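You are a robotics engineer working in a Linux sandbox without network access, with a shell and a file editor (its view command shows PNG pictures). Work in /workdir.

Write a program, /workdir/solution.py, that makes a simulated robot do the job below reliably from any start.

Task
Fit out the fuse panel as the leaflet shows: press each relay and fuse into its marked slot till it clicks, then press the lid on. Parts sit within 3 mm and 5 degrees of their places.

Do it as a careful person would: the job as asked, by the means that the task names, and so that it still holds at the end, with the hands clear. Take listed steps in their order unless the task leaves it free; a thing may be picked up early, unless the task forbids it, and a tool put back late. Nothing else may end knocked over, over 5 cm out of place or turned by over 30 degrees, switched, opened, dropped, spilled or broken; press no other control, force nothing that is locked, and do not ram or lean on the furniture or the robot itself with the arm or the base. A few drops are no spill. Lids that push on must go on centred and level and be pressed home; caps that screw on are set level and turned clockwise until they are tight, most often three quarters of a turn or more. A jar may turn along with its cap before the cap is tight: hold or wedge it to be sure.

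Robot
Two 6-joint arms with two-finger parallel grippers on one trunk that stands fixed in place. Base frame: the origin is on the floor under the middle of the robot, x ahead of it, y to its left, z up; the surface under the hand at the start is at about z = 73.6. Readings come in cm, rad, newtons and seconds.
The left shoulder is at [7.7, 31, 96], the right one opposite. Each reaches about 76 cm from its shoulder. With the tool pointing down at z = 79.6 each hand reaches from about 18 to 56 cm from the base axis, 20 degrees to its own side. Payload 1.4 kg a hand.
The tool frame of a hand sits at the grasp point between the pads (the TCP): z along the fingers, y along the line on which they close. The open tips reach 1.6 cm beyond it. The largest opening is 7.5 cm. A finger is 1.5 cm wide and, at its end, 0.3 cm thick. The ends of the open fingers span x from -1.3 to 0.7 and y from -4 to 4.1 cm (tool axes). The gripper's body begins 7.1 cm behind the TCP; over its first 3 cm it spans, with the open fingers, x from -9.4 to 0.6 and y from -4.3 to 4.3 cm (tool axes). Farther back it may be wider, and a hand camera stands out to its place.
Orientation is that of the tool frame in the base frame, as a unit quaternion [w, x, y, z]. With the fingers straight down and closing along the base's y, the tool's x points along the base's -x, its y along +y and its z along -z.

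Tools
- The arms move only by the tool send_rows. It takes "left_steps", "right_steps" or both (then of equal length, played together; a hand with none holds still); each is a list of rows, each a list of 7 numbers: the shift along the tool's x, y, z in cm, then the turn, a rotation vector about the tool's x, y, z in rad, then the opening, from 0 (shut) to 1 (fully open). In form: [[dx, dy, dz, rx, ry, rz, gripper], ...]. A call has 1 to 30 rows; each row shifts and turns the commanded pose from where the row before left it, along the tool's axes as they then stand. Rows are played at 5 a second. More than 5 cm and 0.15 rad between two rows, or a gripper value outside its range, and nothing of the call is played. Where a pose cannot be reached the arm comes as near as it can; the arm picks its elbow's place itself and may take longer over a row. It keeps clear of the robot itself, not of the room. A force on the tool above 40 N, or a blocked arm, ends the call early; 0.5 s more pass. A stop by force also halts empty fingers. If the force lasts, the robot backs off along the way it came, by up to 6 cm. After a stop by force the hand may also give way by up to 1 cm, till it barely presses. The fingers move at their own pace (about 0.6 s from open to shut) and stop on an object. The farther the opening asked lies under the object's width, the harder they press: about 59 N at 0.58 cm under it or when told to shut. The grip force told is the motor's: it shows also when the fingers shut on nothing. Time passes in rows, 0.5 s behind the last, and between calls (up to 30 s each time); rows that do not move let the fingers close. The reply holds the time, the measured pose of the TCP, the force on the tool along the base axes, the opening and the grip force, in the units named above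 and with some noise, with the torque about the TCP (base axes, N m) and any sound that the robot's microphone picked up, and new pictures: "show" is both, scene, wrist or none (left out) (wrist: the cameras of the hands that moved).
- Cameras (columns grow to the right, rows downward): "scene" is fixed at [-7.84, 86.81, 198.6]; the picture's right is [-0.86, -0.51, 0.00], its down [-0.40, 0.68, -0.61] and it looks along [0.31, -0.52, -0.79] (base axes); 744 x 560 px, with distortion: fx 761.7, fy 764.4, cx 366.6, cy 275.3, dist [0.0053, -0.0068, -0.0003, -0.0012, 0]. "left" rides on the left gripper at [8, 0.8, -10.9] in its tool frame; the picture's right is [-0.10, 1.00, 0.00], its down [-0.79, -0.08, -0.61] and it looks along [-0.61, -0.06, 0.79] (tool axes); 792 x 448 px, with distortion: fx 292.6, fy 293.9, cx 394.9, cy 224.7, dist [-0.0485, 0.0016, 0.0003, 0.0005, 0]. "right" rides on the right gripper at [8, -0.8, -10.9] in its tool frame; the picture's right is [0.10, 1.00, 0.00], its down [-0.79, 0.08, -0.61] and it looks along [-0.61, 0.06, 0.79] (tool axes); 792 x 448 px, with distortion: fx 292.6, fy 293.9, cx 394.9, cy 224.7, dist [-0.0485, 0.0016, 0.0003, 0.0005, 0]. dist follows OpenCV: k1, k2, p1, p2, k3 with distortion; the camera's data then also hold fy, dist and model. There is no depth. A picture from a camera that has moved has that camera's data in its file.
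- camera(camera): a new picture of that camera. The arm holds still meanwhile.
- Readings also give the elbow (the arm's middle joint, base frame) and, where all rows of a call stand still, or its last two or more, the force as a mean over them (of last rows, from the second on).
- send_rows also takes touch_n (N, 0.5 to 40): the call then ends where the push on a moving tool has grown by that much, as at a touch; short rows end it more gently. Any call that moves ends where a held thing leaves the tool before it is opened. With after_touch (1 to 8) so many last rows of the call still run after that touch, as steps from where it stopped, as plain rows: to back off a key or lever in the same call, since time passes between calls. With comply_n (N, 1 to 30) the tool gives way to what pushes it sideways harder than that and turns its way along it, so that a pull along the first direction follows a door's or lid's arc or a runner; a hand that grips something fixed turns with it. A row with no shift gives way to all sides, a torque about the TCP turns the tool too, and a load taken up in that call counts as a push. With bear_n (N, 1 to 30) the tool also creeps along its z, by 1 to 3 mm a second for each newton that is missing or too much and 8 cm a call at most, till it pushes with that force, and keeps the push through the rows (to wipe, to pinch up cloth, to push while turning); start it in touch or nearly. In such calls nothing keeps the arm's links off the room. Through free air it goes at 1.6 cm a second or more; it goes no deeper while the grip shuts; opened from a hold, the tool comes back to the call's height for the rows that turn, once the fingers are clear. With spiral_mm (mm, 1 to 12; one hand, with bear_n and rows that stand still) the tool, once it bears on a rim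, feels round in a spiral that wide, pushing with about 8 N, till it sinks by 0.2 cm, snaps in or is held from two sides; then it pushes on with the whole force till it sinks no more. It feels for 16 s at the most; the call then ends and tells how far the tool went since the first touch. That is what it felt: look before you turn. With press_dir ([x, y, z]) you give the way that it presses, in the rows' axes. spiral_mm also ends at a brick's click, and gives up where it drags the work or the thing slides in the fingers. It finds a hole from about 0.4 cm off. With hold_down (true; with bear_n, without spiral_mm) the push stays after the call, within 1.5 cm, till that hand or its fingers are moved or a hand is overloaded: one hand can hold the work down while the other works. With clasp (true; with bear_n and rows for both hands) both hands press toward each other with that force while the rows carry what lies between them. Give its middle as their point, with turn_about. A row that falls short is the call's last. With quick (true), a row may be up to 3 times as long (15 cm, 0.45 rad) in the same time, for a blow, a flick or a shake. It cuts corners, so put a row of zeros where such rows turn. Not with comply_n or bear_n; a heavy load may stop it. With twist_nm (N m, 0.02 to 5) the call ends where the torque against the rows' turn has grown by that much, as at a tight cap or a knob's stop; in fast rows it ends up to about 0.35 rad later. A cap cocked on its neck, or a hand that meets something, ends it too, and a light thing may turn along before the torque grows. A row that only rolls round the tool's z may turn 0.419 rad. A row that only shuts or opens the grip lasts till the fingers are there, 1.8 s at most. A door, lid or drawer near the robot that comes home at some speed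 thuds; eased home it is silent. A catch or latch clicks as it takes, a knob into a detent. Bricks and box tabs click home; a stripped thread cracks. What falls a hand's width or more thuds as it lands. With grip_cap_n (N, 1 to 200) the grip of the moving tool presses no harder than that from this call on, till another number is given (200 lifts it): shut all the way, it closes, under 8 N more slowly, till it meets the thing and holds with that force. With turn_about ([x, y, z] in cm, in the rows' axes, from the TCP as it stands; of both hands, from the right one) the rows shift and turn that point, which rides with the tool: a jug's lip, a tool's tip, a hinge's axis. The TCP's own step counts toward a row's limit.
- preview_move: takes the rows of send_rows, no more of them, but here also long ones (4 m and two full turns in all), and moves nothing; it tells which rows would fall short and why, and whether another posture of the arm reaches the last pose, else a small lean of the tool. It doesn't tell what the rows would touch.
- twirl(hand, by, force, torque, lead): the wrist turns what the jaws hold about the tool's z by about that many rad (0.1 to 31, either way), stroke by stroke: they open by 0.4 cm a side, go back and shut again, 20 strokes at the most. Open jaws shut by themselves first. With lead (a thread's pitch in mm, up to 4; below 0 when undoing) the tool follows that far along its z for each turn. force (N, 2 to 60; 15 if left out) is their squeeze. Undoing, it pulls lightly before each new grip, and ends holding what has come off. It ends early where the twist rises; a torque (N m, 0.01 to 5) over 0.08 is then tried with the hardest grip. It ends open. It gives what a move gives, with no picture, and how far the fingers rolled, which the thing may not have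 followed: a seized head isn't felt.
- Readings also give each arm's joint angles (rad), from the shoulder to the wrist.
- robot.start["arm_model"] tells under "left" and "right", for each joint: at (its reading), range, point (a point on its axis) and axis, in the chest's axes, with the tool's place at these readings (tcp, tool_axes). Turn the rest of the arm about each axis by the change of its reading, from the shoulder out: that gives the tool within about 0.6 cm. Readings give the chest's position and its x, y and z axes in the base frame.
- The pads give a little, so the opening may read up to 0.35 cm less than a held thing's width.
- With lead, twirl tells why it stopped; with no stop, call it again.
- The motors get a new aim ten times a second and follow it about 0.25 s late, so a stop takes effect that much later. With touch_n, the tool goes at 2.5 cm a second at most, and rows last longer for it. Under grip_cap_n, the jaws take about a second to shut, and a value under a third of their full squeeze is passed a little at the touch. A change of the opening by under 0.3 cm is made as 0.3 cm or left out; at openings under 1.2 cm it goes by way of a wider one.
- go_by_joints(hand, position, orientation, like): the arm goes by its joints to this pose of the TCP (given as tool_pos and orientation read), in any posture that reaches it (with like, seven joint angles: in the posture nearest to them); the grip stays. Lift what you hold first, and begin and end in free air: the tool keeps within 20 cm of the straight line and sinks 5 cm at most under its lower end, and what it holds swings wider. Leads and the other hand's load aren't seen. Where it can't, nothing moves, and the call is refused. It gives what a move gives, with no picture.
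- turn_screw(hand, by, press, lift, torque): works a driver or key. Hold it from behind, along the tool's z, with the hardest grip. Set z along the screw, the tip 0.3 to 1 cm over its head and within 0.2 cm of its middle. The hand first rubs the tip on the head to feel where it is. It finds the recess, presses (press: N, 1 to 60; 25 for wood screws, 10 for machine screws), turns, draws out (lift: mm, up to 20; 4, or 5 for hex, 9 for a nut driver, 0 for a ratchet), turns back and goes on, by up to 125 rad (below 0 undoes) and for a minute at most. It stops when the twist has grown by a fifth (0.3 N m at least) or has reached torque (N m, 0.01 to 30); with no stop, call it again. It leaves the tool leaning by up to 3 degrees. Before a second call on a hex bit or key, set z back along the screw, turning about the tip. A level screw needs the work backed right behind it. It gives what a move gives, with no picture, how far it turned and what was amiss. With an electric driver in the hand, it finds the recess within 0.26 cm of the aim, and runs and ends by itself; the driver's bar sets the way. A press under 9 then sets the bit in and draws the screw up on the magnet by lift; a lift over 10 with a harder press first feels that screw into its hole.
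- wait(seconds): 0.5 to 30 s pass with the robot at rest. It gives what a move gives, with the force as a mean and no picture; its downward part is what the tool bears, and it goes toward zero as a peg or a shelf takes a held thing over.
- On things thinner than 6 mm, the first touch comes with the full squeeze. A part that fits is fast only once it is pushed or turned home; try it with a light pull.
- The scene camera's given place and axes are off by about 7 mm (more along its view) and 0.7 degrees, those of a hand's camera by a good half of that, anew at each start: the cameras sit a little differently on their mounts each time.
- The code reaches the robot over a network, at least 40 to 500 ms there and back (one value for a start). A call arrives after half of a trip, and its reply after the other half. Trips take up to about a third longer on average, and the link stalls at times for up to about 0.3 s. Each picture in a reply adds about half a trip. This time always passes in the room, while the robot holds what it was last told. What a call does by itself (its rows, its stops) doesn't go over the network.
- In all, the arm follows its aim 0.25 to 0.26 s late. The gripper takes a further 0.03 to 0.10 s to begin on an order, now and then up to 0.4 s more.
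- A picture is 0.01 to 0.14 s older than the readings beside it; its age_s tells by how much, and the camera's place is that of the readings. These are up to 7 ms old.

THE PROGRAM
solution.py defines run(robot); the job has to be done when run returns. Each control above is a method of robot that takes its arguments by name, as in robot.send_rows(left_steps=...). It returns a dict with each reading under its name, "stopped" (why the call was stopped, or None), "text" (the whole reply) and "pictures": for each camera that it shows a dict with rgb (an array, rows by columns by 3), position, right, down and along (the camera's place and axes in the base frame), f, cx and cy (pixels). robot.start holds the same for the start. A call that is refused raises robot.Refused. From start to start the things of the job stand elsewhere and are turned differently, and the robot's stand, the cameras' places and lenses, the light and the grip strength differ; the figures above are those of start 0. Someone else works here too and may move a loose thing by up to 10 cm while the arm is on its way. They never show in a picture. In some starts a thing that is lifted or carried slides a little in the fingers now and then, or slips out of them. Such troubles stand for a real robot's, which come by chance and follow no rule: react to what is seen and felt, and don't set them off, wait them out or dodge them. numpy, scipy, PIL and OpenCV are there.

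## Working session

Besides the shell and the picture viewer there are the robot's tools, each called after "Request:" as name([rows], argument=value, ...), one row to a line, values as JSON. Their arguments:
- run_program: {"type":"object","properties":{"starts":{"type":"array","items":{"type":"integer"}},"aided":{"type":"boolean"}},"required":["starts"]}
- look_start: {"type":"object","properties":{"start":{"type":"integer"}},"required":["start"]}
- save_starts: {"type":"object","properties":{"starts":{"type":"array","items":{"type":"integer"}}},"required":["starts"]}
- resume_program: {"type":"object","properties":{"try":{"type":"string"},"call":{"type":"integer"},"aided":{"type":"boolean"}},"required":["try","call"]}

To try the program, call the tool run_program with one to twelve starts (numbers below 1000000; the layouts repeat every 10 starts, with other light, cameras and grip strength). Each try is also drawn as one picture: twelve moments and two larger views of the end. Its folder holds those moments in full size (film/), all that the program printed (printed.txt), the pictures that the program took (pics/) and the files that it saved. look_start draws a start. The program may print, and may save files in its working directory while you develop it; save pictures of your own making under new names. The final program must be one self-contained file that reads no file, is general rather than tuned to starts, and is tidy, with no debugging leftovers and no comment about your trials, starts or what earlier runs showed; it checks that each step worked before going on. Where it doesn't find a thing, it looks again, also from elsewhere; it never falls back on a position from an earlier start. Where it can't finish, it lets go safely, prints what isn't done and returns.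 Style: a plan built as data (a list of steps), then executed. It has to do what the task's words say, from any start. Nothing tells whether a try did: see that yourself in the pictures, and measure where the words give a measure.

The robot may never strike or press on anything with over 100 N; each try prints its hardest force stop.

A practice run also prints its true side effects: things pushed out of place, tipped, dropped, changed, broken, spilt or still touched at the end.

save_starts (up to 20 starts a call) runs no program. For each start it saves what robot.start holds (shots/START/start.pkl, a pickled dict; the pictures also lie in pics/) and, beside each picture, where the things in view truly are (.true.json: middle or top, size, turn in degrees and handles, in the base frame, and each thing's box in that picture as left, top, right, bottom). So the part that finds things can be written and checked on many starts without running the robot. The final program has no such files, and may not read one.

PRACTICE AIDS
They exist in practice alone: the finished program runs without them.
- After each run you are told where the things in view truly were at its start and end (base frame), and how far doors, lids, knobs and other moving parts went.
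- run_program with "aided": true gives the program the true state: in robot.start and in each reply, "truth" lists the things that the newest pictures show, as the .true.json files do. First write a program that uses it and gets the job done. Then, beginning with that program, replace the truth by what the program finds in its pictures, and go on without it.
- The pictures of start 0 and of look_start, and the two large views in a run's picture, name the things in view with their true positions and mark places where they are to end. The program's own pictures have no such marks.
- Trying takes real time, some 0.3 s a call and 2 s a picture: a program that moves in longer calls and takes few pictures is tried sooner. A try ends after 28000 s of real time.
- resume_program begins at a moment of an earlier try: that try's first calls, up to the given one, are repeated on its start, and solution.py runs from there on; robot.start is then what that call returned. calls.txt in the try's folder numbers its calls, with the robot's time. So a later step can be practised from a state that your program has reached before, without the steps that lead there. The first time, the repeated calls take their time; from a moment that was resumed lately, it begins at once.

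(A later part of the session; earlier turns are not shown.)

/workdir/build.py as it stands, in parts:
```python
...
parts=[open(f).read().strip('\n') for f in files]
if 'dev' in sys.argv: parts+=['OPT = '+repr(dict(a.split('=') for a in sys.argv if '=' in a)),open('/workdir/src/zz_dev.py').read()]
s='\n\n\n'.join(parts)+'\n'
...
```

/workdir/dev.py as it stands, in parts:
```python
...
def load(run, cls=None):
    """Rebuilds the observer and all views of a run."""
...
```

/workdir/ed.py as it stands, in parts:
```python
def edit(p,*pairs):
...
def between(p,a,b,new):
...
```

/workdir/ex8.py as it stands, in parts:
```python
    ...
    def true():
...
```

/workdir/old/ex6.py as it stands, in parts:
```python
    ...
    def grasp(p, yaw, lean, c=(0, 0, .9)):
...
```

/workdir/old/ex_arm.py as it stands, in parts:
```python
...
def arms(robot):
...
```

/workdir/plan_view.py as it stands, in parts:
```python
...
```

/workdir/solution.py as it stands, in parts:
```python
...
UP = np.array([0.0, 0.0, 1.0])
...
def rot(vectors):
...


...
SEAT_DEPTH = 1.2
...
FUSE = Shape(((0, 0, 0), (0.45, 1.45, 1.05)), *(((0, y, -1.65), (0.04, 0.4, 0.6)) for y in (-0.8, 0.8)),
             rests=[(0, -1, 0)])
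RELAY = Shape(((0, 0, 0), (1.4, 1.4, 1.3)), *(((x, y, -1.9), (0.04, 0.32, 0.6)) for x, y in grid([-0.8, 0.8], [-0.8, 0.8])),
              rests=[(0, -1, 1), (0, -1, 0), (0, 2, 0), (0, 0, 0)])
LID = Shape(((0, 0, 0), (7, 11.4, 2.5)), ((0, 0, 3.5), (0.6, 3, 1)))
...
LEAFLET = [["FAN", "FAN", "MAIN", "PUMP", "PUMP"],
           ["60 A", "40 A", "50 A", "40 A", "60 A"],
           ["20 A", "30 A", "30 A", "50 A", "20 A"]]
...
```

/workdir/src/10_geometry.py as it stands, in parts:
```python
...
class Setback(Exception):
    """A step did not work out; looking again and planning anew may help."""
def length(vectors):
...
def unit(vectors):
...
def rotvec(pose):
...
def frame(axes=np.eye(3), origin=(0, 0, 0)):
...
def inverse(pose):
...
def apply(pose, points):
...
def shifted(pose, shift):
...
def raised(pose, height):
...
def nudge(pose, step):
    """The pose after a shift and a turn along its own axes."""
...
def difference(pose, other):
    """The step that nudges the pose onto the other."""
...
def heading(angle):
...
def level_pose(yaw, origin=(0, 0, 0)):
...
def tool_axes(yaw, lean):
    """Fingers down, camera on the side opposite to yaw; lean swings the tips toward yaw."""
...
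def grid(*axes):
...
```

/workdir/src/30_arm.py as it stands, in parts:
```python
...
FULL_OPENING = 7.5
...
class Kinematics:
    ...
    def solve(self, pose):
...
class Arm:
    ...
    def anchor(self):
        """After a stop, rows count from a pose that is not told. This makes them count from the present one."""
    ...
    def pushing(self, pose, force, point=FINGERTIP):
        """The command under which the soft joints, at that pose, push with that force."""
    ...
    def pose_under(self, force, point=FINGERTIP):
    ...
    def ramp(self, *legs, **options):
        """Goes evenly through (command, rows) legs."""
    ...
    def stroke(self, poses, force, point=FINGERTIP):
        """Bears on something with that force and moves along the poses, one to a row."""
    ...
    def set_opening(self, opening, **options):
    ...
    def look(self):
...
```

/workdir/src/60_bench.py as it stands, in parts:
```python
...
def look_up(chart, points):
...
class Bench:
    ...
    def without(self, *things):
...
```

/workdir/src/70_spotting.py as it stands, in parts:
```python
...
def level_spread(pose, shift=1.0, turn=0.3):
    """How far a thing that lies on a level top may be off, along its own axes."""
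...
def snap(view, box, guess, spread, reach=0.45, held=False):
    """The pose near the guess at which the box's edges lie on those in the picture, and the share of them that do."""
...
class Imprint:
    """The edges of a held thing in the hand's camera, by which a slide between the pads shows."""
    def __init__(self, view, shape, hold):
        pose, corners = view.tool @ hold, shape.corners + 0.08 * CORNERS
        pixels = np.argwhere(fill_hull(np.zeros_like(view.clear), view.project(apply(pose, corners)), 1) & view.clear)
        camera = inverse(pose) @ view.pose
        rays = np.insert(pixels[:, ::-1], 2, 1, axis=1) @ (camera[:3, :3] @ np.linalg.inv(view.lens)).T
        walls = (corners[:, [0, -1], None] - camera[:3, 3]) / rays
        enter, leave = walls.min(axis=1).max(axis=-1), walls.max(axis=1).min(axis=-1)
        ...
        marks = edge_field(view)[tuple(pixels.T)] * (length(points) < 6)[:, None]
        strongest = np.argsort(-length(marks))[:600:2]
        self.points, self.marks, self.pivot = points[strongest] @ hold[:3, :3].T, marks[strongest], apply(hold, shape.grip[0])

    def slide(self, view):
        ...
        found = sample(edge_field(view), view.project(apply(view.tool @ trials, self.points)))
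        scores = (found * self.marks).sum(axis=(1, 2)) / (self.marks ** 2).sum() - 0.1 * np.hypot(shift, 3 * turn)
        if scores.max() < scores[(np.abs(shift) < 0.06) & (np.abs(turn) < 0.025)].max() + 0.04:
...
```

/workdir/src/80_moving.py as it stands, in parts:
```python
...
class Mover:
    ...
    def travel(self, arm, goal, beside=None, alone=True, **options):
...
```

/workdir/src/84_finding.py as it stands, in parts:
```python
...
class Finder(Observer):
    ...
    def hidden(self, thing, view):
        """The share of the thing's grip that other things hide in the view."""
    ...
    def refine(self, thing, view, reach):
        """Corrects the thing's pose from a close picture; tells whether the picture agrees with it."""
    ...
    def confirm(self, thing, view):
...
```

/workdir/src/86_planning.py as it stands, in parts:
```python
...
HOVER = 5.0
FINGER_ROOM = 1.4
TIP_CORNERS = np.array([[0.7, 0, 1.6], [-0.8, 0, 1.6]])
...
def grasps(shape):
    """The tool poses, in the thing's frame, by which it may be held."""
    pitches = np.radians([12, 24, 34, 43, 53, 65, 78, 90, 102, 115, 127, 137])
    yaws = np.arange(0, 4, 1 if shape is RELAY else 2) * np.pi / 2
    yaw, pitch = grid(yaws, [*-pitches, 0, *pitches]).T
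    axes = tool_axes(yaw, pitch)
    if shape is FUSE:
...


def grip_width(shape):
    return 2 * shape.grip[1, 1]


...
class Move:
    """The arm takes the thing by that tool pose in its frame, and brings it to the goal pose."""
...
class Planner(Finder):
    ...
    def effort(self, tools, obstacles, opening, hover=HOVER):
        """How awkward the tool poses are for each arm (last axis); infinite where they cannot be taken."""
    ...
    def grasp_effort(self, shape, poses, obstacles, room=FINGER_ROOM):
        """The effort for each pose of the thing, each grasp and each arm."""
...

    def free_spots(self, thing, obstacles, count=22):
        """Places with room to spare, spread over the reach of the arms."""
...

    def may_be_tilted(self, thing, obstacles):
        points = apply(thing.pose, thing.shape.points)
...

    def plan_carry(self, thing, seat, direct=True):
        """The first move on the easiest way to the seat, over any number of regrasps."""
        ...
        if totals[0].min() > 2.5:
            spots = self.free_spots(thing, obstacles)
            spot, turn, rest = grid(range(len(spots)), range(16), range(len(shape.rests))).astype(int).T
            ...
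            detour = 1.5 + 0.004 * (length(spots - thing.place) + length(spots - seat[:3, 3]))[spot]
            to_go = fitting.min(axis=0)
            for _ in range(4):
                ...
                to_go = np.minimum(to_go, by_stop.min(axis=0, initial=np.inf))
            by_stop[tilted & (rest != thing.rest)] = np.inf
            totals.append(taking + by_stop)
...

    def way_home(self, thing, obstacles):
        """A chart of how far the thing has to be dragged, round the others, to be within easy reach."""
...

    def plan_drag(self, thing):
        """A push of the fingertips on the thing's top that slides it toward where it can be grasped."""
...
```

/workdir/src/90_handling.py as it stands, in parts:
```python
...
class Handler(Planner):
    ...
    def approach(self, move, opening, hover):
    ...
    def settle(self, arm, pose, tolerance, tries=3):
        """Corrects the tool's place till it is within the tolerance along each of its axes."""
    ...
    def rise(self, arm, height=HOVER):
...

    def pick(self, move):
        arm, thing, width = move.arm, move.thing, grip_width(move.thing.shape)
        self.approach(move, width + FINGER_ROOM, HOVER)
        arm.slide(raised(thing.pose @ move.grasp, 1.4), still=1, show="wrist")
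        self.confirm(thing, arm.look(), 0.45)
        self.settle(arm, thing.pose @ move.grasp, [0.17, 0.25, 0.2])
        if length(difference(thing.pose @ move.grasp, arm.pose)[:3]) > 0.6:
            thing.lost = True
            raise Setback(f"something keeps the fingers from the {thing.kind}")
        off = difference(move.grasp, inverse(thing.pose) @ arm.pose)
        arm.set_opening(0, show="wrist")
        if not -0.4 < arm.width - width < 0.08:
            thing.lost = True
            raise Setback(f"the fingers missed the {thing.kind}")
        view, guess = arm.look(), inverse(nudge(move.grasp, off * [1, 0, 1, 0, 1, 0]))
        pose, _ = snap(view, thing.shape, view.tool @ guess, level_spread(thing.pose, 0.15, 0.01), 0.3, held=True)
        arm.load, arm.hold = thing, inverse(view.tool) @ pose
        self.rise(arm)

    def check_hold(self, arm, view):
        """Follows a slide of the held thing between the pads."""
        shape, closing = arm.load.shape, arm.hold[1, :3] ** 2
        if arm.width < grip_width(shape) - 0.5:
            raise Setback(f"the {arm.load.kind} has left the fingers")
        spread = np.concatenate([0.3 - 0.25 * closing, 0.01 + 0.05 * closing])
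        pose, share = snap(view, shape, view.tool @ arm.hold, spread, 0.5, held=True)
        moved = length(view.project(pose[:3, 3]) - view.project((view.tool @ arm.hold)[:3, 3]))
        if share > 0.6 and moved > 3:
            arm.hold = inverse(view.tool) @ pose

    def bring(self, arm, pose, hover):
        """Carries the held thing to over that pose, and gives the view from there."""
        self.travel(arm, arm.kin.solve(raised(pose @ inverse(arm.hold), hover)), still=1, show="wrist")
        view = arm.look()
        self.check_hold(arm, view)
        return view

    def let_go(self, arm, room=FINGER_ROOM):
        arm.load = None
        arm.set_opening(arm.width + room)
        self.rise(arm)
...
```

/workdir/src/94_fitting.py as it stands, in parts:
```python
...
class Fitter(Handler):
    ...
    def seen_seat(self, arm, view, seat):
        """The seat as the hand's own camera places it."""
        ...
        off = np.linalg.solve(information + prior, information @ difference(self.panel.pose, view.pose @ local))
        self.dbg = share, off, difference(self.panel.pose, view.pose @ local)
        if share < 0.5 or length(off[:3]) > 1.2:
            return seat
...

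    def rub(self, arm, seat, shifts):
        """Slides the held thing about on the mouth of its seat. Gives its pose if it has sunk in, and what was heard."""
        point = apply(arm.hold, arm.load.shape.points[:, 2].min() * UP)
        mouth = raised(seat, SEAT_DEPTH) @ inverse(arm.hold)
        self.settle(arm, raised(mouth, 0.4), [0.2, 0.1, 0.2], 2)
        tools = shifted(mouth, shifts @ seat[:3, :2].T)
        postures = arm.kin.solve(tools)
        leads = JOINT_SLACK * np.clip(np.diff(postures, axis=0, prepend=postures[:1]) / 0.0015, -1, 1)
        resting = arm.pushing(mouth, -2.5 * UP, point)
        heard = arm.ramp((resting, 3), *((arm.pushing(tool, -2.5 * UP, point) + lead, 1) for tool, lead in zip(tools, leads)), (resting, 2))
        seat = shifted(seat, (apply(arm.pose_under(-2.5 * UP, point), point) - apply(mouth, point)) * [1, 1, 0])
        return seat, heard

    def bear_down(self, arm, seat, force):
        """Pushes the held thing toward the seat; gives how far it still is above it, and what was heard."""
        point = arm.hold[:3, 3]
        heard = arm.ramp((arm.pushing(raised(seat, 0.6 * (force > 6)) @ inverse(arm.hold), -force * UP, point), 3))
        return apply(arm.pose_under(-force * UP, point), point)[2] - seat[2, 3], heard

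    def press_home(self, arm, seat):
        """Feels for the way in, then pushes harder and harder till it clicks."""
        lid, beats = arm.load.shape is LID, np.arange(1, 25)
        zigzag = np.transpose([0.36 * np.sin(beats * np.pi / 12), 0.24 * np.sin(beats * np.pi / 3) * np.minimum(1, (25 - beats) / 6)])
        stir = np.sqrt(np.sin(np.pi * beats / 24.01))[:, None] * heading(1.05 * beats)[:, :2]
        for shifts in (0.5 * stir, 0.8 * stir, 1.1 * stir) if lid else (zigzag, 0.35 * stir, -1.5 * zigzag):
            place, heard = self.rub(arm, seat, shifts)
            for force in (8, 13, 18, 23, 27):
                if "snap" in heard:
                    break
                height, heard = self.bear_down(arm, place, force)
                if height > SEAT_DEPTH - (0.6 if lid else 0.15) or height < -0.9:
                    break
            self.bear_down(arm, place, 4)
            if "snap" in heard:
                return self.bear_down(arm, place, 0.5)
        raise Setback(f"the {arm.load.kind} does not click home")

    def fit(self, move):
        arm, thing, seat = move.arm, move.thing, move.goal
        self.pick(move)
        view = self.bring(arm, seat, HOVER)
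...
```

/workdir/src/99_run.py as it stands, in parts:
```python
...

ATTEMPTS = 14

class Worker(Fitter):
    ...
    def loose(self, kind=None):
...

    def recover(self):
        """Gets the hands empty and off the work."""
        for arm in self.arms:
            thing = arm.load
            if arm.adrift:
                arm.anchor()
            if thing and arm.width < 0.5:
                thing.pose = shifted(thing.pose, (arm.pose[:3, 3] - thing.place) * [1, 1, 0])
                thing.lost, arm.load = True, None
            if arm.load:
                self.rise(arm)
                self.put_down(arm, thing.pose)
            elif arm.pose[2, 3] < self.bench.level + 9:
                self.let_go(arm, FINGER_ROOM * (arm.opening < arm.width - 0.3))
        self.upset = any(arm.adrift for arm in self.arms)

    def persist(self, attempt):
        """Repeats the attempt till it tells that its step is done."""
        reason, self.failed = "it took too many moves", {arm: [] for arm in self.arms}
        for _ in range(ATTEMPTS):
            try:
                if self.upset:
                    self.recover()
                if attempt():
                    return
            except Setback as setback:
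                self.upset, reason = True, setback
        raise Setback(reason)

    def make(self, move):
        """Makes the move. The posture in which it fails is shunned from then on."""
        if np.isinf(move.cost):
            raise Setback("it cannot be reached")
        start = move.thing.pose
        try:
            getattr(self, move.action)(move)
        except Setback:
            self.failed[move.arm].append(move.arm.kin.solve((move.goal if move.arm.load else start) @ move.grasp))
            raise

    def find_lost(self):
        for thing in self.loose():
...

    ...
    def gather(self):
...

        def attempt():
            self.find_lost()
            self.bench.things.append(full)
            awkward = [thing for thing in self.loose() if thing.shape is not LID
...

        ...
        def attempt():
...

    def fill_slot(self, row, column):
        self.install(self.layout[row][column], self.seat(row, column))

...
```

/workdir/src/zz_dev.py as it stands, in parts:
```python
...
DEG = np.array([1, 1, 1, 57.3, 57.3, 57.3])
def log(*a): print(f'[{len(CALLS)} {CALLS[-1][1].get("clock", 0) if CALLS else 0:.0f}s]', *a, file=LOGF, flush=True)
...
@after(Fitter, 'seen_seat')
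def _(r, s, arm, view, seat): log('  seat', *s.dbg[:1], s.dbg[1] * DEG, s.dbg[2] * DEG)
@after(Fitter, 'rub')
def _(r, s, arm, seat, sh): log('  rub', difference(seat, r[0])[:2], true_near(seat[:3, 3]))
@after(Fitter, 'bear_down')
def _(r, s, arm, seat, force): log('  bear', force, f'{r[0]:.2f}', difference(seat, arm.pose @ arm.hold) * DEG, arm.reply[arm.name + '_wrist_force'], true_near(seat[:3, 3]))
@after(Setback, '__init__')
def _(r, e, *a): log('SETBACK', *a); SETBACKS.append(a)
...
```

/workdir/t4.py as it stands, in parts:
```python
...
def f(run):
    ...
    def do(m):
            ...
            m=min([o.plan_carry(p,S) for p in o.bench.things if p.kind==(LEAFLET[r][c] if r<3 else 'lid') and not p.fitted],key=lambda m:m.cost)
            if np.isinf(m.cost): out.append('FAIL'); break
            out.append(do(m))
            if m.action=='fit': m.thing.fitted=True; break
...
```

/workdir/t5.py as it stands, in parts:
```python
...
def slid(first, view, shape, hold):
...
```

View /workdir/v/m.png

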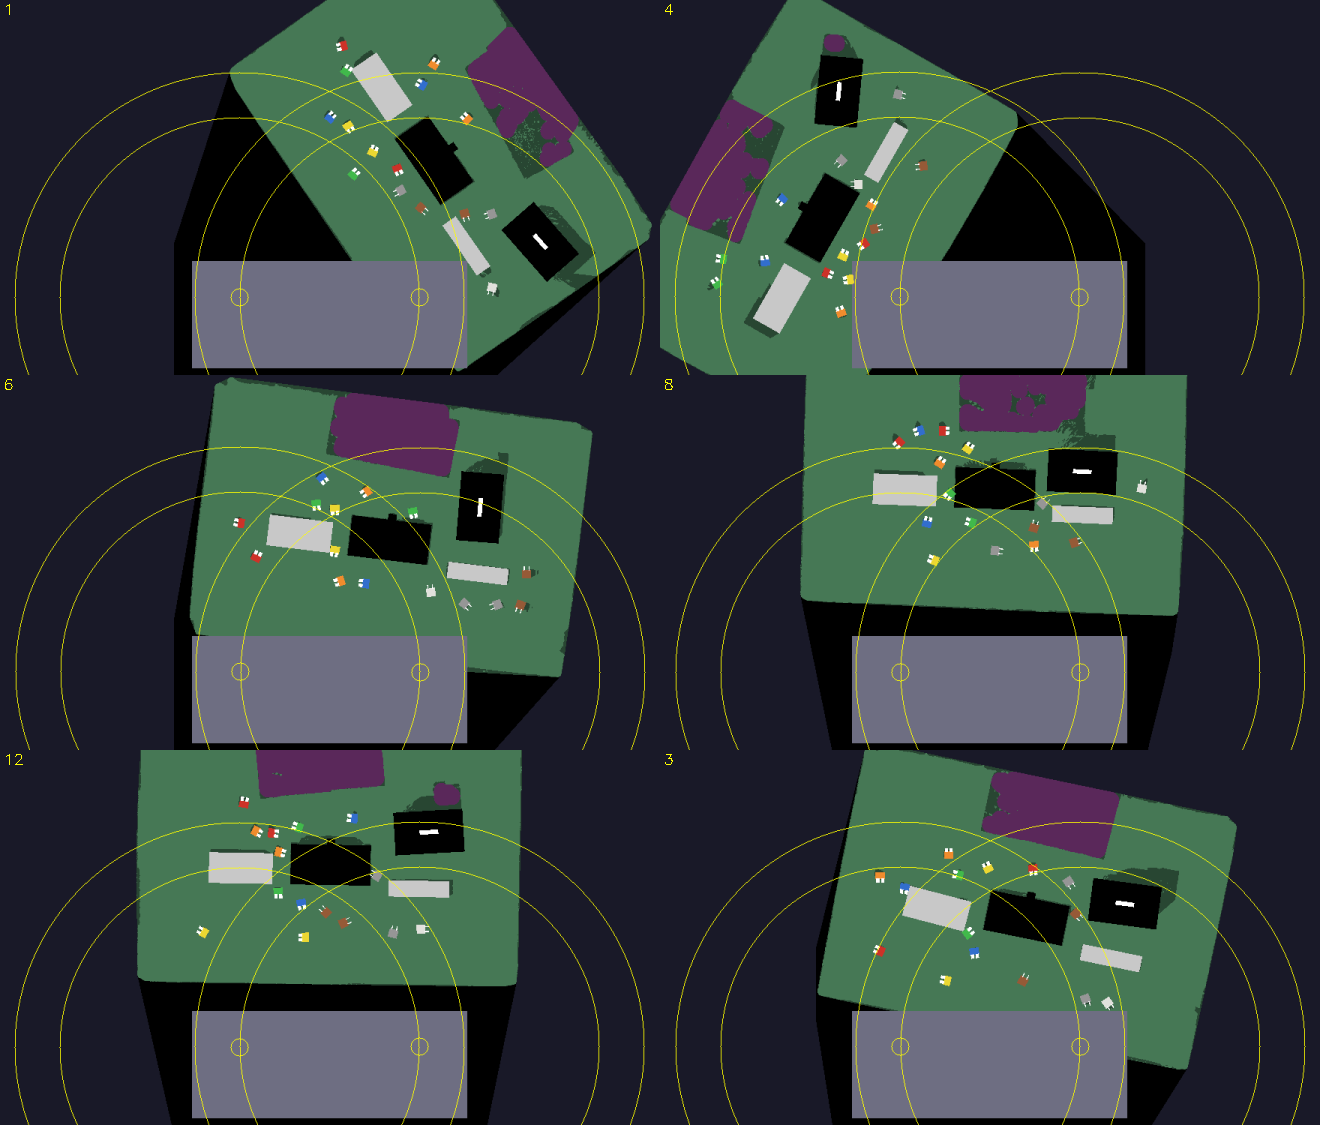

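Request:
save_starts(starts=[20,21,22,23,24,25,26,27,28,29,30,31,32,33,34,35,36,37,38,39])

```text
shots/20: start.pkl, pics/000_scene.true.json, pics/000_right.true.json, pics/000_left.true.json
shots/21: start.pkl, pics/000_scene.true.json, pics/000_right.true.json, pics/000_left.true.json
shots/22: start.pkl, pics/000_scene.true.json, pics/000_right.true.json, pics/000_left.true.json
shots/23: start.pkl, pics/000_scene.true.json, pics/000_right.true.json, pics/000_left.true.json
shots/24: start.pkl, pics/000_scene.true.json, pics/000_right.true.json, pics/000_left.true.json
shots/25: start.pkl, pics/000_scene.true.json, pics/000_right.true.json, pics/000_left.true.json
shots/26: start.pkl, pics/000_scene.true.json, pics/000_right.true.json, pics/000_left.true.json
shots/27: start.pkl, pics/000_scene.true.json, pics/000_right.true.json, pics/000_left.true.json
shots/28: start.pkl, pics/000_scene.true.json, pics/000_right.true.json, pics/000_left.true.json
shots/29: start.pkl, pics/000_scene.true.json, pics/000_right.true.json, pics/000_left.true.json
shots/30: start.pkl, pics/000_scene.true.json, pics/000_right.true.json, pics/000_left.true.json
shots/31: start.pkl, pics/000_scene.true.json, pics/000_right.true.json, pics/000_left.true.json
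shots/32: start.pkl, pics/000_scene.true.json, pics/000_right.true.json, pics/000_left.true.json
shots/33: start.pkl, pics/000_scene.true.json, pics/000_right.true.json, pics/000_left.true.json
shots/34: start.pkl, pics/000_scene.true.json, pics/000_right.true.json, pics/000_left.true.json
shots/35: start.pkl, pics/000_scene.true.json, pics/000_right.true.json, pics/000_left.true.json
shots/36: start.pkl, pics/000_scene.true.json, pics/000_right.true.json, pics/000_left.true.json
shots/37: start.pkl, pics/000_scene.true.json, pics/000_right.true.json, pics/000_left.true.json
shots/38: start.pkl, pics/000_scene.true.json, pics/000_right.true.json, pics/000_left.true.json
shots/39: start.pkl, pics/000_scene.true.json, pics/000_right.true.json, pics/000_left.true.json
```

Request:
save_starts(starts=[40,41,42,43,44,45,46,47,48,49,50,51,52,53,54,55,56,57,58,59])

```text
shots/40: start.pkl, pics/000_scene.true.json, pics/000_right.true.json, pics/000_left.true.json
shots/41: start.pkl, pics/000_scene.true.json, pics/000_right.true.json, pics/000_left.true.json
shots/42: start.pkl, pics/000_scene.true.json, pics/000_right.true.json, pics/000_left.true.json
shots/43: start.pkl, pics/000_scene.true.json, pics/000_right.true.json, pics/000_left.true.json
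shots/44: start.pkl, pics/000_scene.true.json, pics/000_right.true.json, pics/000_left.true.json
shots/45: start.pkl, pics/000_scene.true.json, pics/000_right.true.json, pics/000_left.true.json
shots/46: start.pkl, pics/000_scene.true.json, pics/000_right.true.json, pics/000_left.true.json
shots/47: start.pkl, pics/000_scene.true.json, pics/000_right.true.json, pics/000_left.true.json
shots/48: start.pkl, pics/000_scene.true.json, pics/000_right.true.json, pics/000_left.true.json
shots/49: start.pkl, pics/000_scene.true.json, pics/000_right.true.json, pics/000_left.true.json
shots/50: start.pkl, pics/000_scene.true.json, pics/000_right.true.json, pics/000_left.true.json
shots/51: start.pkl, pics/000_scene.true.json, pics/000_right.true.json, pics/000_left.true.json
shots/52: start.pkl, pics/000_scene.true.json, pics/000_right.true.json, pics/000_left.true.json
shots/53: start.pkl, pics/000_scene.true.json, pics/000_right.true.json, pics/000_left.true.json
shots/54: start.pkl, pics/000_scene.true.json, pics/000_right.true.json, pics/000_left.true.json
shots/55: start.pkl, pics/000_scene.true.json, pics/000_right.true.json, pics/000_left.true.json
shots/56: start.pkl, pics/000_scene.true.json, pics/000_right.true.json, pics/000_left.true.json
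shots/57: start.pkl, pics/000_scene.true.json, pics/000_right.true.json, pics/000_left.true.json
shots/58: start.pkl, pics/000_scene.true.json, pics/000_right.true.json, pics/000_left.true.json
shots/59: start.pkl, pics/000_scene.true.json, pics/000_right.true.json, pics/000_left.true.json
```

```bash
cd /workdir && cat > reach.py <<'E'
import json,glob,numpy as np
for n in sorted(range(60),key=lambda n:(n%10,n)):
    T={}
    for f in glob.glob(f'shots/{n}/pics/*.true.json'):
        L=json.load(open(f)); L=L if isinstance(L,list) else L['things']
        for t in L: T[(t['name'],*t['centre'])]=t
    T=list(T.values()); S=np.array([[6,30],[6,-30]])
    d=lambda t:np.linalg.norm(S-t['centre'][:2],axis=1).min()
    P=sorted([round(d(t)) for t in T if t['name'] in('relay','maxi fuse')],reverse=True)
    g=lambda k:[t for t in T if t['name']==k]
    def rel(t):
        v=t['centre'][:2]-S[np.linalg.norm(S-t['centre'][:2],axis=1).argmin()]; return round((t['yaw']-np.degrees(np.arctan2(v[1],v[0])))%180-90)
    print(n,len(P),P[:4],'lid',*[(round(d(t)),rel(t)) for t in g('fuse panel lid')],'st',*[(round(d(t))) for t in g('fuse stand')+g('relay stand')],*[round(t['yaw']%180-90) for t in g('fuse stand')],end=' | ' if n//10%2==0 else '\n')
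E
python3 reach.py
```

```text
0 15 [62, 60, 56, 54] lid (66, -37) st | 10 15 [62, 60, 56, 54] lid (66, -37) st
20 15 [66, 64, 60, 56] lid (73, -17) st | 30 15 [62, 60, 56, 54] lid (66, -37) st
40 15 [62, 60, 56, 54] lid (66, -37) st | 50 15 [66, 64, 60, 56] lid (73, -17) st
1 15 [88, 80, 78, 72] lid (45, 17) st | 11 15 [71, 67, 64, 52] lid (59, 24) st
21 15 [71, 67, 64, 52] lid (59, 24) st | 31 15 [71, 67, 64, 52] lid (59, 24) st
41 15 [71, 67, 64, 52] lid (59, 24) st | 51 15 [71, 67, 64, 52] lid (59, 24) st
2 15 [66, 65, 60, 56] lid (58, 6) st | 12 15 [81, 80, 74, 70] lid (73, 6) st
22 15 [66, 65, 60, 56] lid (58, 6) st | 32 15 [66, 65, 60, 56] lid (58, 6) st
42 15 [66, 65, 60, 56] lid (58, 6) st | 52 15 [66, 65, 60, 56] lid (58, 6) st
3 15 [65, 65, 61, 59] lid (51, 10) st | 13 15 [65, 65, 61, 59] lid (51, 10) st
23 15 [65, 65, 61, 59] lid (51, 10) st | 33 15 [65, 65, 61, 59] lid (51, 10) st
43 15 [70, 69, 68, 64] lid (55, 4) st | 53 15 [65, 65, 61, 59] lid (51, 10) st
4 14 [68, 61, 61, 51] lid (72, 69) st 39 60 | 14 15 [64, 64, 59, 58] lid (73, 25) st
24 15 [64, 64, 59, 58] lid (73, 25) st | 34 14 [68, 61, 61, 51] lid (72, 69) st 39 60
44 15 [68, 61, 61, 51] lid (72, 69) st | 54 15 [64, 64, 59, 58] lid (73, 25) st
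5 15 [62, 61, 58, 58] lid (48, 4) st | 15 15 [69, 68, 61, 61] lid (54, -12) st
25 15 [62, 61, 58, 58] lid (48, 4) st | 35 15 [62, 61, 58, 58] lid (48, 4) st
45 15 [69, 66, 63, 62] lid (55, 20) st | 55 15 [62, 61, 58, 58] lid (48, 4) st
6 15 [71, 63, 62, 61] lid (59, -74) st | 16 15 [69, 66, 64, 62] lid (60, 76) st
26 15 [71, 63, 62, 61] lid (59, -74) st | 36 15 [71, 63, 62, 61] lid (59, -74) st
46 15 [71, 63, 62, 61] lid (59, -74) st | 56 15 [71, 63, 62, 61] lid (59, -74) st
7 15 [59, 55, 52, 49] lid (58, 22) st | 17 15 [59, 55, 52, 49] lid (58, 22) st
27 15 [59, 55, 52, 49] lid (58, 22) st | 37 15 [59, 55, 52, 49] lid (58, 22) st
47 15 [59, 55, 52, 49] lid (58, 22) st | 57 15 [75, 69, 66, 64] lid (73, 24) st
8 15 [82, 81, 78, 77] lid (67, -2) st | 18 15 [68, 66, 66, 61] lid (52, 2) st
28 15 [81, 81, 78, 76] lid (68, -11) st | 38 15 [68, 66, 66, 61] lid (52, 2) st
48 15 [68, 66, 66, 61] lid (52, 2) st | 58 15 [68, 66, 66, 61] lid (52, 2) st
9 15 [64, 60, 55, 55] lid (69, -55) st | 19 15 [66, 63, 59, 58] lid (73, -60) st
29 15 [66, 63, 59, 58] lid (73, -60) st | 39 15 [64, 60, 55, 55] lid (69, -55) st
49 15 [64, 60, 55, 55] lid (69, -55) st | 59 15 [64, 60, 55, 55] lid (69, -55) st
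```

```bash
cd /workdir
cat > /tmp/a.py <<'E'
from ed import *
edit('70_spotting.py',("""        self.points, self.marks, self.pivot = points[strongest] @ hold[:3, :3].T, marks[strongest], apply(hold, shape.grip[0])
""","""        self.points, self.marks = points[strongest] @ hold[:3, :3].T, marks[strongest]
        self.pivot, self.width = apply(hold, shape.grip[0]), view.width
"""),("/ (self.marks ** 2).sum() - 0.1","/ ((self.marks ** 2).sum() + 1) - 0.1"))
between('86_planning.py','    pitches = np.radians','    axes = tool_axes(yaw, pitch)','''    pitches = np.radians([12, 24, 34, 43, 53, 65, 78, 90, 102, 115, 127, 137])
    pitches = [*-pitches[:3], 0, *pitches[:6]] if shape is LID else [*-pitches, 0, *pitches]
    yaw, pitch = grid(np.arange(0, 4, 2 if shape is FUSE else 1) * np.pi / 2, pitches).T
''')
edit('86_planning.py',("""def grip_width(shape):
    return 2 * shape.grip[1, 1]""","""def grip_width(shape, grasp=frame()):
    return 2 * shape.grip[1] @ np.abs(grasp[:3, 1])"""))
between('86_planning.py','    def free_spots(self','    def may_be_tilted','''    def stops(self, shape, obstacles, count=22):
        """Poses in which a thing can be put down with room to spare, spread over the reach of the arms."""
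        radius = length(shape.points).max()
        spots = grid(np.arange(-10, 70, 2), np.arange(-90, 90, 2), [self.bench.level])
        reach = np.min([length((spots - arm.kin.base)[:, :2]) for arm in self.arms], axis=0)
        free = np.minimum(obstacles.flat[..., 0], self.bench.inland - 4 * (shape is not LID))
        room = look_up(free, spots) - min(radius, 8)
        spots, room = (values[(room > 2) & (reach < 51 + radius)] for values in (spots, room))
        chosen, apart = [], np.full(len(spots), 99.0)
        for _ in range(min(count, len(spots))):
            chosen.append(np.argmax(apart * np.minimum(room, 6)))
            apart = np.minimum(apart, length(spots - spots[chosen[-1]]))
        spot, turn, rest = grid(range(len(chosen)), range(16), range(len(shape.rests))).astype(int).T
        poses = level_pose((turn + spot / count) * np.pi / 8, spots[chosen][spot]) @ shape.rests[rest]
        return poses[look_up(free, apply(poses, shape.points)).min(axis=-1) > 1.5]

''')
between('86_planning.py','            spots = self.free_spots','            to_go = fitting','''            stops = self.stops(shape, obstacles)
            handling = self.grasp_effort(shape, stops, obstacles)
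            detour = 1.5 + 0.004 * (length(stops[:, :3, 3] - thing.place) + length((stops - seat)[:, :3, 3]))
''')
edit('86_planning.py',("by_stop[tilted & (rest != thing.rest)] = np.inf","by_stop += 3 * (tilted & (stops[:, 2, :3] @ thing.pose[2, :3] < 0.9))[:, None, None]"),
("    def way_home(self",'''    def plan_put_down(self, arm):
        """Where the held thing is best put: back in its place, or else near it."""
        thing, obstacles = arm.load, self.bench.without(arm.load)
        stops = np.concatenate([thing.pose[None], self.stops(thing.shape, obstacles)])
        costs = self.effort(stops @ inverse(arm.hold), obstacles, arm.width + FINGER_ROOM)[:, self.arms.index(arm)]
        costs[0] += 9 * self.may_be_tilted(thing, obstacles)
        return stops[np.argmin(costs + 0.02 * length(difference(thing.pose, stops) * [1, 1, 1, 10, 10, 10]))]

    def way_home(self'''))
between('86_planning.py','    def plan_drag(self',None,'''    def touches(self, thing, arm):
        """Tool poses in which the fingertips rest on the thing's top, and that place."""
        inset = np.maximum(thing.shape.half - 2.5, 0)
        top = apply(thing.pose, np.clip(apply(inverse(thing.pose), arm.kin.base), -inset, inset))
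        top[2] = apply(thing.pose, thing.shape.corners[0])[:, 2].max()
        yaws = np.arange(0, 2 * np.pi, 0.13)
        yaw, lean, roll = np.vstack([grid(yaws, np.arange(-0.6, 1.15, 0.1), [0]),
                                     grid(yaws, np.arange(0.5, 1.35, 0.1), [-1.9, -1.2, -0.6, 0.6, 1.2, 1.9])]).T
        axes = tool_axes(yaw, lean) @ rot(np.outer(roll, UP))
        tips = np.swapaxes(axes @ TIP_CORNERS.T, 1, 2)
        lowest = np.average(tips, axis=1, weights=np.broadcast_to(np.exp(-10 * tips[..., 2:]), tips.shape))
        outward = unit((top - arm.kin.base) * [1, 1, 0])
        return frame(axes, top - lowest + 0.3 * np.abs(axes[:, 2, 1:2]) * UP + 0.15 * outward), top

    def slides(self, thing, top, obstacles):
        """The free ways to slide the thing about a point of its top, as steps, and how much is left to do after each."""
        turns = [0] if thing.shape is LID else [0, -0.45, 0.45, -0.9, 0.9]
        distance, direction, turn = grid([1, 2.5, 4.5, 7, 10, 14], np.arange(24) * np.pi / 12, turns).T
        shares = np.linspace(0, 1, 13)[:, None]
        slides = level_pose(shares * turn, top + (shares * distance)[..., None] * heading(direction)) @ frame(origin=-top)
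        room = look_up(np.minimum(obstacles.flat[..., 0], self.bench.inland), apply(slides @ thing.pose, thing.shape.points))
        crowding = np.maximum(0.5 - room, 0).sum(axis=-1)
        free = crowding.max(axis=0) <= crowding[0] + 0.5
        slides, ends, way = slides[:, free], slides[-1, free] @ thing.pose, self.way_home(thing, obstacles)
        gain = look_up(way, thing.place) - look_up(way, ends[:, :3, 3])
        after = np.minimum(2 * self.grasp_effort(thing.shape, ends, obstacles).min(axis=(1, 2)), np.where(gain > 1, 8, np.inf))
        return slides, after - 0.1 * np.minimum(gain, 30) + (0.03 * distance + np.abs(turn))[free]

    def plan_drag(self, thing):
        """The fingertips bear on the thing behind its middle, so that it does not tip, and slide it nearer."""
        obstacles, best = self.bench.without(thing), Move(np.inf)
        for side, arm in enumerate(self.arms):
            tools, top = self.touches(thing, arm)
            tools = tools[np.isfinite(self.effort(raised(tools, 0.4), self.bench.without(), 0.9, 3)[:, side])]
            if not len(tools):
                continue
            slides, after = self.slides(thing, top, obstacles)
            pulls = unit(apply(slides[-1], top) - top)
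            behind = 0.5 * pulls * np.minimum(1 / np.abs(pulls @ thing.pose[:3, :3] / thing.shape.half).max(axis=1, keepdims=True), 1.6)
            behind *= 1.35 if thing.shape is RELAY else 1
            starting = self.effort(tools, obstacles, 0.9, 3)[:, side] + np.abs(tools[:, 2, 1]) + self.random.uniform(0, 1, len(tools))
            for tool in tools[np.argsort(starting)[:25]]:
                usable = np.flatnonzero(np.isfinite(after) & ((slides[-1, :, 0, 1] == 0) | (abs(tool[2, 1]) < 0.1)))
                usable = usable[np.argsort(after[usable])[:60]]
                ways = slides[::6, usable] @ shifted(tool, -behind[usable])
                efforts = self.effort(ways.reshape(-1, 4, 4), obstacles, 0.9, 3)[:, side].reshape(3, -1)
                costs = 5 + abs(tool[2, 1]) + after[usable] + 2 * efforts.mean(axis=0)
                if costs.min(initial=np.inf) < best.cost:
                    choice = costs.argmin()
                    best = Move(costs[choice], "drag", thing, arm, inverse(thing.pose) @ ways[0, choice], slides[-1, usable[choice]] @ thing.pose)
        return best
''')
between('90_handling.py','    def pick(self',None,'''    def pick(self, move):
        arm, thing, shape = move.arm, move.thing, move.thing.shape
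        self.approach(move, grip_width(shape) + FINGER_ROOM, HOVER)
        arm.slide(raised(thing.pose @ move.grasp, 1.4), still=1, show="wrist")
        self.refine(thing, arm.look(), 0.45)
        self.settle(arm, thing.pose @ move.grasp, [0.17, 0.25, 0.2])
        off, thing.lost = difference(thing.pose @ move.grasp, arm.pose), True
        if length(off[:3]) > 0.6:
            raise Setback(f"something keeps the fingers from the {thing.kind}")
        arm.set_opening(0, show="wrist")
        if not -0.4 < arm.width - grip_width(shape, move.grasp) < 0.08:
            raise Setback(f"the fingers missed the {thing.kind}")
        view, hold = arm.look(), inverse(nudge(move.grasp, off * [1, 0, 1, 0, 1, 0]))
        in_sight = self.hidden(thing, view) == 0
        if in_sight and shape is not LID:
            pose, _ = snap(view, shape.grip, view.tool @ hold, level_spread(thing.pose, 0.15, 0.01), 0.3, held=True)
            hold = inverse(view.tool) @ pose
        arm.load, arm.hold, arm.imprint, thing.lost = thing, hold, Imprint(view, shape, hold), False
        self.rise(arm)
        if not in_sight:
            arm.imprint = Imprint(arm.look(), shape, hold)

    def bring(self, arm, pose, hover):
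        """Carries the held thing to over that pose. Gives the view from there, and whether the thing has slid."""
        self.travel(arm, arm.kin.solve(raised(pose @ inverse(arm.hold), hover)), still=1, show="wrist")
        if abs(arm.width - arm.imprint.width) > 0.4:
            raise Setback(f"the {arm.load.kind} has slipped")
        view = arm.look()
        slide = arm.imprint.slide(view)
        if slide is not None:
            arm.hold = slide @ arm.hold
            arm.imprint = Imprint(view, arm.load.shape, arm.hold)
        return view, slide is not None

    def let_go(self, arm, room=FINGER_ROOM):
        arm.load = None
        arm.set_opening(arm.width + room)
        self.rise(arm)

    def put_down(self, arm, pose):
        thing = arm.load
        self.bring(arm, pose, 3)
        tool = pose @ inverse(arm.hold)
        arm.slide(raised(tool, 0.4))
        arm.ramp((arm.pushing(tool, -1.5 * UP, arm.hold[:3, 3]), 4))
        thing.pose = shifted(pose, ((arm.pose @ arm.hold)[:3, 3] - pose[:3, 3]) * [1, 1, 0])
        self.let_go(arm)

    def carry(self, move):
        self.pick(move)
        self.put_down(move.arm, move.goal)

    def drag(self, move):
        """Goes slowly, as joints that trail their commands would lift the tips."""
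        arm, thing = move.arm, move.thing
        self.approach(move, 1.2 if abs((thing.pose @ move.grasp)[2, 1]) < 0.1 else 0.0, 3)
        step, shares = difference(thing.pose, move.goal), np.linspace(0, 1, 41)
        turns = np.abs(np.diff(arm.kin.solve(nudge(thing.pose, np.outer(shares, step)) @ move.grasp), axis=0)).max(axis=1)
        rows = np.append(0, np.cumsum(np.maximum(turns / 0.018, length(step[:3]) / 20)))
        shares = np.interp([0, 0, 0.3, *np.arange(1, rows[-1] + 1)], rows, shares)
        tools, bearing = nudge(thing.pose, np.outer(shares, step)) @ move.grasp, 8 if thing.shape is LID else 4
        self.settle(arm, raised(tools[0], 0.4), 0.2)
        arm.ramp((arm.pushing(tools[0], -0.7 * bearing * UP), 4))
        arm.stroke(tools, bearing * (0.3 * unit(move.goal[:3, 3] - thing.place) - UP))
        arm.ramp((arm.pushing(arm.pose_under(-bearing * UP), -2 * UP), 2))
        thing.pose = shifted(move.goal, (arm.pose - tools[-1])[:3, 3] * [1, 1, 0])
        self.rise(arm, 3.5)
        thing.lost = thing.shape is LID
        if not thing.lost:
            arm.set_opening(FULL_OPENING - 2, show="wrist")
            self.confirm(thing, arm.look())
''')
between('94_fitting.py','    def rub(self',None,'''    def rub(self, arm, seat, shifts):
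        """Slides the held thing about on the mouth of its seat. Gives the seat as it lies if the thing has caught in it."""
        point = apply(arm.hold, arm.load.shape.points[:, 2].min() * UP)
        mouth = raised(seat, SEAT_DEPTH) @ inverse(arm.hold)
        self.settle(arm, raised(mouth, 0.4), [0.2, 0.1, 0.2], 2)
        arm.stroke(shifted(mouth, shifts @ seat[:3, :2].T), -2.5 * UP, point)
        return shifted(seat, (apply(arm.pose_under(-2.5 * UP, point), point) - apply(mouth, point)) * [1, 1, 0])

    def bear_down(self, arm, seat, force):
        """Pushes the held thing toward the seat; gives how far it still is above it."""
        point = arm.hold[:3, 3]
        arm.ramp((arm.pushing(raised(seat, 0.6 * (force > 6)) @ inverse(arm.hold), -force * UP, point), 3))
        return apply(arm.pose_under(-force * UP, point), point)[2] - seat[2, 3]

    def press_home(self, arm, seat):
        """Feels for the way in, then pushes harder and harder, as long as the thing sinks, till it clicks."""
        lid = arm.load.shape is LID
        for shifts in (0.5 * STIR, 0.8 * STIR, 1.1 * STIR) if lid else (ZIGZAG, 0.35 * STIR, -1.5 * ZIGZAG):
            found = self.rub(arm, seat, shifts)
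            for force, tilt, highest in PUSHES:
                place = nudge(found, np.append([0, 0, 0], (0 if lid else tilt) * arm.hold[1, :3]))
                height = self.bear_down(arm, place, force)
                if arm.clicked or not -0.9 < height < (0.7 if lid else highest):
                    break
            self.bear_down(arm, place, 4)
            if arm.clicked:
                self.bear_down(arm, place, 0.5)
                return
        self.doubt(arm)
        raise Setback(f"the {arm.load.kind} does not click home")

    def doubt(self, arm):
        """A thing that twice would not go in may be the wrong way round: a relay by a quarter turn."""
        thing = arm.load
        thing.doubts += 1
        if thing.doubts > 1 and thing.shape is RELAY:
            thing.pose, arm.hold = thing.pose @ level_pose(np.pi / 2), arm.hold @ level_pose(np.pi / 2)
        thing.lost = thing.doubts % 2 == 1

    def fit(self, move):
        """A thing that has slid in the fingers would sit askew, so it is put down to be taken afresh."""
        arm, thing, seat = move.arm, move.thing, move.goal
        self.pick(move)
        view, has_slid = self.bring(arm, seat, HOVER)
        if has_slid:
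            return self.put_down(arm, self.plan_put_down(arm))
        arm.clicked = False
        try:
            self.press_home(arm, seat if thing.shape is LID else self.seen_seat(arm, view, seat))
        finally:
            if arm.clicked:
                thing.pose, thing.fitted = seat, True
                self.let_go(arm, 0.6)
                thing.fitted = arm.clicked
''')
edit('94_fitting.py',("""fitting


class""","""fitting

BEATS = np.arange(25)
ZIGZAG = np.transpose([0.36 * np.sin(BEATS * np.pi / 12), 0.24 * np.sin(BEATS * np.pi / 3) * np.minimum(1, (25 - BEATS) / 6)])
STIR = np.sqrt(np.sin(np.pi * BEATS / 24.001))[:, None] * heading(1.05 * BEATS)[:, :2]
# Each push: its force, how far the part is rocked, and how high above its seat the part may be after it.
PUSHES = [(8, 0, 1.05), (13, 0, 0.95), (18, 0, 0.85), (23, 0, 0.8), (27, 0, 0.7), (25, 0.06, 0.7), (25, -0.06, 0.7), (32, 0, 0)]


class"""),("        self.dbg = share, off, difference(self.panel.pose, view.pose @ local)\n",""))
edit('zz_dev.py',("log('  seat', *s.dbg[:1], s.dbg[1] * DEG, s.dbg[2] * DEG)","log('  seat', difference(seat, r) * DEG)"),("difference(seat, r[0])[:2]","difference(seat, r)[:2]"),
("@after(Setback, '__init__')","@after(Imprint, 'slide')\ndef _(r, s, view):\n    view.rec['imprint'] = s.pivot\n    if r is not None: log('  SLID', apply(r, s.pivot) - s.pivot, np.degrees(rotvec(r))[1:2])\n@after(Setback, '__init__')"))
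between('99_run.py','    def recover(self','    def find_lost','''    def recover(self):
        """Gets the hands empty and off the work."""
        for arm in self.arms:
            thing = arm.load
            if arm.adrift:
                arm.anchor()
            if thing and arm.width < 0.5:
                thing.pose = shifted(thing.pose, (arm.pose[:3, 3] - thing.place) * [1, 1, 0])
                thing.lost, arm.load = True, None
            if arm.load:
                self.rise(arm)
                self.put_down(arm, self.plan_put_down(arm))
            elif arm.pose[2, 3] < self.bench.level + 9:
                self.let_go(arm, FINGER_ROOM * (arm.opening < arm.width - 0.3))
        self.upset = any(arm.adrift for arm in self.arms)

    def persist(self, next_move):
        """Makes move after move, till there is no next one."""
        reason, self.failed = "it took too many moves", {arm: [] for arm in self.arms}
        for _ in range(ATTEMPTS):
            try:
                if self.upset:
                    self.recover()
                self.find_lost()
                move = next_move()
                if move is None:
                    return
                if np.isinf(move.cost):
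                    reason = "it is out of sight or reach"
                    break
                self.make(move)
            except Setback as setback:
                self.upset, reason = True, setback
        raise Setback(reason)

    def make(self, move):
        """Makes the move. The posture in which it fails is shunned from then on."""
        start = move.thing.pose
        try:
            getattr(self, move.action)(move)
        except Setback:
            self.failed[move.arm].append(move.arm.kin.solve((move.goal if move.arm.load else start) @ move.grasp))
            raise

''')
between('99_run.py','        def attempt():\n            self.find_lost()\n            self.bench','    def fill_slot','''        def next_move():
            self.bench.things.append(full)
            awkward = [thing for thing in self.loose() if thing.shape is not LID
                       and np.isinf(self.grasp_effort(thing.shape, thing.pose[None], self.bench.without(thing)).min())]
            self.bench.things.remove(full)
            for thing in sorted(awkward, key=lambda thing: min(length(thing.place - arm.kin.base) for arm in self.arms)):
                move = self.plan_carry(thing, self.seat(thing.shape is FUSE, 2), direct=False)
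                move = move if np.isfinite(move.cost) else self.plan_drag(thing)
                if np.isfinite(move.cost):
                    return move
            return None

        self.persist(next_move)

    def install(self, kind, seat):
        things = self.loose(kind)

        def next_move():
            if any(thing.fitted for thing in things):
                return None
            moves = [self.plan_carry(thing, seat) for thing in things]
            if all(np.isinf(move.cost) for move in moves):
                moves = [self.plan_drag(thing) for thing in things]
            return min(moves, key=lambda move: move.cost, default=Move(np.inf))

        self.persist(next_move)

''')
edit('99_run.py',("ATTEMPTS = 14","ATTEMPTS = 20"))
E
python3 - < /tmp/a.py && python3 - <<'E'
s=open('/workdir/t4.py').read()
s=s.replace("""            if np.isinf(m.cost): out.append('FAIL'); break
""","""            if np.isinf(m.cost): m=min([o.plan_drag(p) for p in o.bench.things if p.kind==(LEAFLET[r][c] if r<3 else 'lid') and not p.fitted],key=lambda m:m.cost)
            if np.isinf(m.cost): out.append('FAIL'); break
""").replace("out.append(do(m))","s=do(m); out.append(s if r==3 or m.action=='drag' else s[:2])")
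open('/workdir/t4.py','w').write(s)
E
python3 t4.py 011_start{4,6,2,12}
```

```text
011_start6 22s 210 5:dl(46,46|5.5)[49 d10 t0.0 r0.0] 7:cr(25,25|3.8) 3:dr(52,52|11.5)[63 d7 t0.5 r0.0] 3:cr(25,25|5.4) 4:dl(25,25|7.6)[70 d14 t0.0 r0.7] 
  LEFT []
  cr cl fr ; cr cr fr ; cr fr ; fr ; cr fr ; fr ; fr ; fl ; fr ; cl fr ; cl fl ; fr ; cl fr ; cl fr ; cr fr ; fr(53,53|0.8)X ;
011_start2 20s 228 3:dl(34,34|5.5)[57 d10 t0.0 r0.0] 2:dl(34,34|6.3)[57 d10 t0.5 r0.0] 7:dl(46,46|7.0)[62 d14 t0.9 r0.0] 4:dr(46,46|7.4)[65 d10 t0.5 r0.0] 8:dl(52,52|5.8)[66 d14 t0.0 r0.5] 
  LEFT []
  cr fl ; cr fl ; fr ; fr ; cl fr ; cl fl ; cl fl ; cl fl ; cl fl ; cr fr ; cl fl ; cl fl ; cl fr ; cl fr ; cr fr ; fr(53,53|0.7) ;
011_start4 52s 207 3:dl(-11,-11|5.5)[20 d10 t0.0 r0.0] 5:dl(-17,-17|5.8)[23 d10 t0.0 r0.0] 13:dl(52,52|5.9)[67 d14 t0.5 r0.0] 
  LEFT [(17, array([12., 46.]))]
  cl fl ; cl fl ; cl fl ; cl cl fl ; cl cl fl ; dl(29,29|5.7)[46 d1 t0.0 r0.0] dl(29,29|5.7)[47 d1 t0.0 r0.0] dl(29,29|5.7)[47 d1 t0.0 r0.0] dl(29,29|5.7)[47 d1 t0.0 r0.0] dl(29,29|5.7)[46 d1 t0.0 r0.0] dl(29,29|5.7)[46 d1 t0.0 r0.0] ; fl ; fl ; fl ; fl ; dl(-23,-23|5.6)[26 d4 t0.0 r0.0] dl(-29,-29|5.7)[26 d1 t0.0 r0.0] dl(-6,-6|5.7)[27 d1 t0.0 r0.0] dl(-11,-11|5.6)[27 d1 t0.0 r0.0] dl(-34,-34|5.6)[28 d1 t0.0 r0.0] dl(-6,-6|5.6)[28 d1 t0.0 r0.0] ; dl(40,40|5.1)[61 d14 t0.0 r0.0] dl(40,40|5.2)[60 d14 t0.0 r0.0] dl(34,34|5.7)[50 d2 t0.0 r0.0] dl(34,34|5.7)[48 d1 t0.0 r0.0] dl(29,29|5.6)[47 d1 t0.0 r0.0] dl(29,29|5.6)[47 d1 t0.0 r0.0] ; cl fl ; fl ; cl fl ; fl(65,65|1.8)X ;
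011_start12 29s 228 1:dl(52,52|13.3)[66 d10 t0.0 r0.0] 1:dl(46,46|7.9)[56 d3 t0.9 r0.0] 2:dl(29,29|14.4)[72 d4 t0.0 r0.8] 2:dl(46,46|13.3)[68 d14 t0.0 r0.4] 2:dl(46,46|14.0)[68 d7 t0.0 r0.4] 2:dl(52,52|6.6)[69 d14 t0.5 r0.0] 3:dl(29,29|13.1)[72 d14 t0.0 r0.8] 3:dl(25,25|14.3)[69 d10 t0.0 r0.7] 3:dl(52,52|5.4)[68 d14 t0.0 r0.5] 
  LEFT [(76, array([79., 10.])), (79, array([82., -8.])), (81, array([87., 29.]))]
  cr fl ; cr cl cl fl ; cr cr fr ; cr cr fr ; cl fr ; cl fl ; cl fl ; cl fr ; cl fr ; FAIL ; cr fl ; cl fl ; FAIL ; FAIL ; cl fr ; fr(65,65|2.9) ;
```

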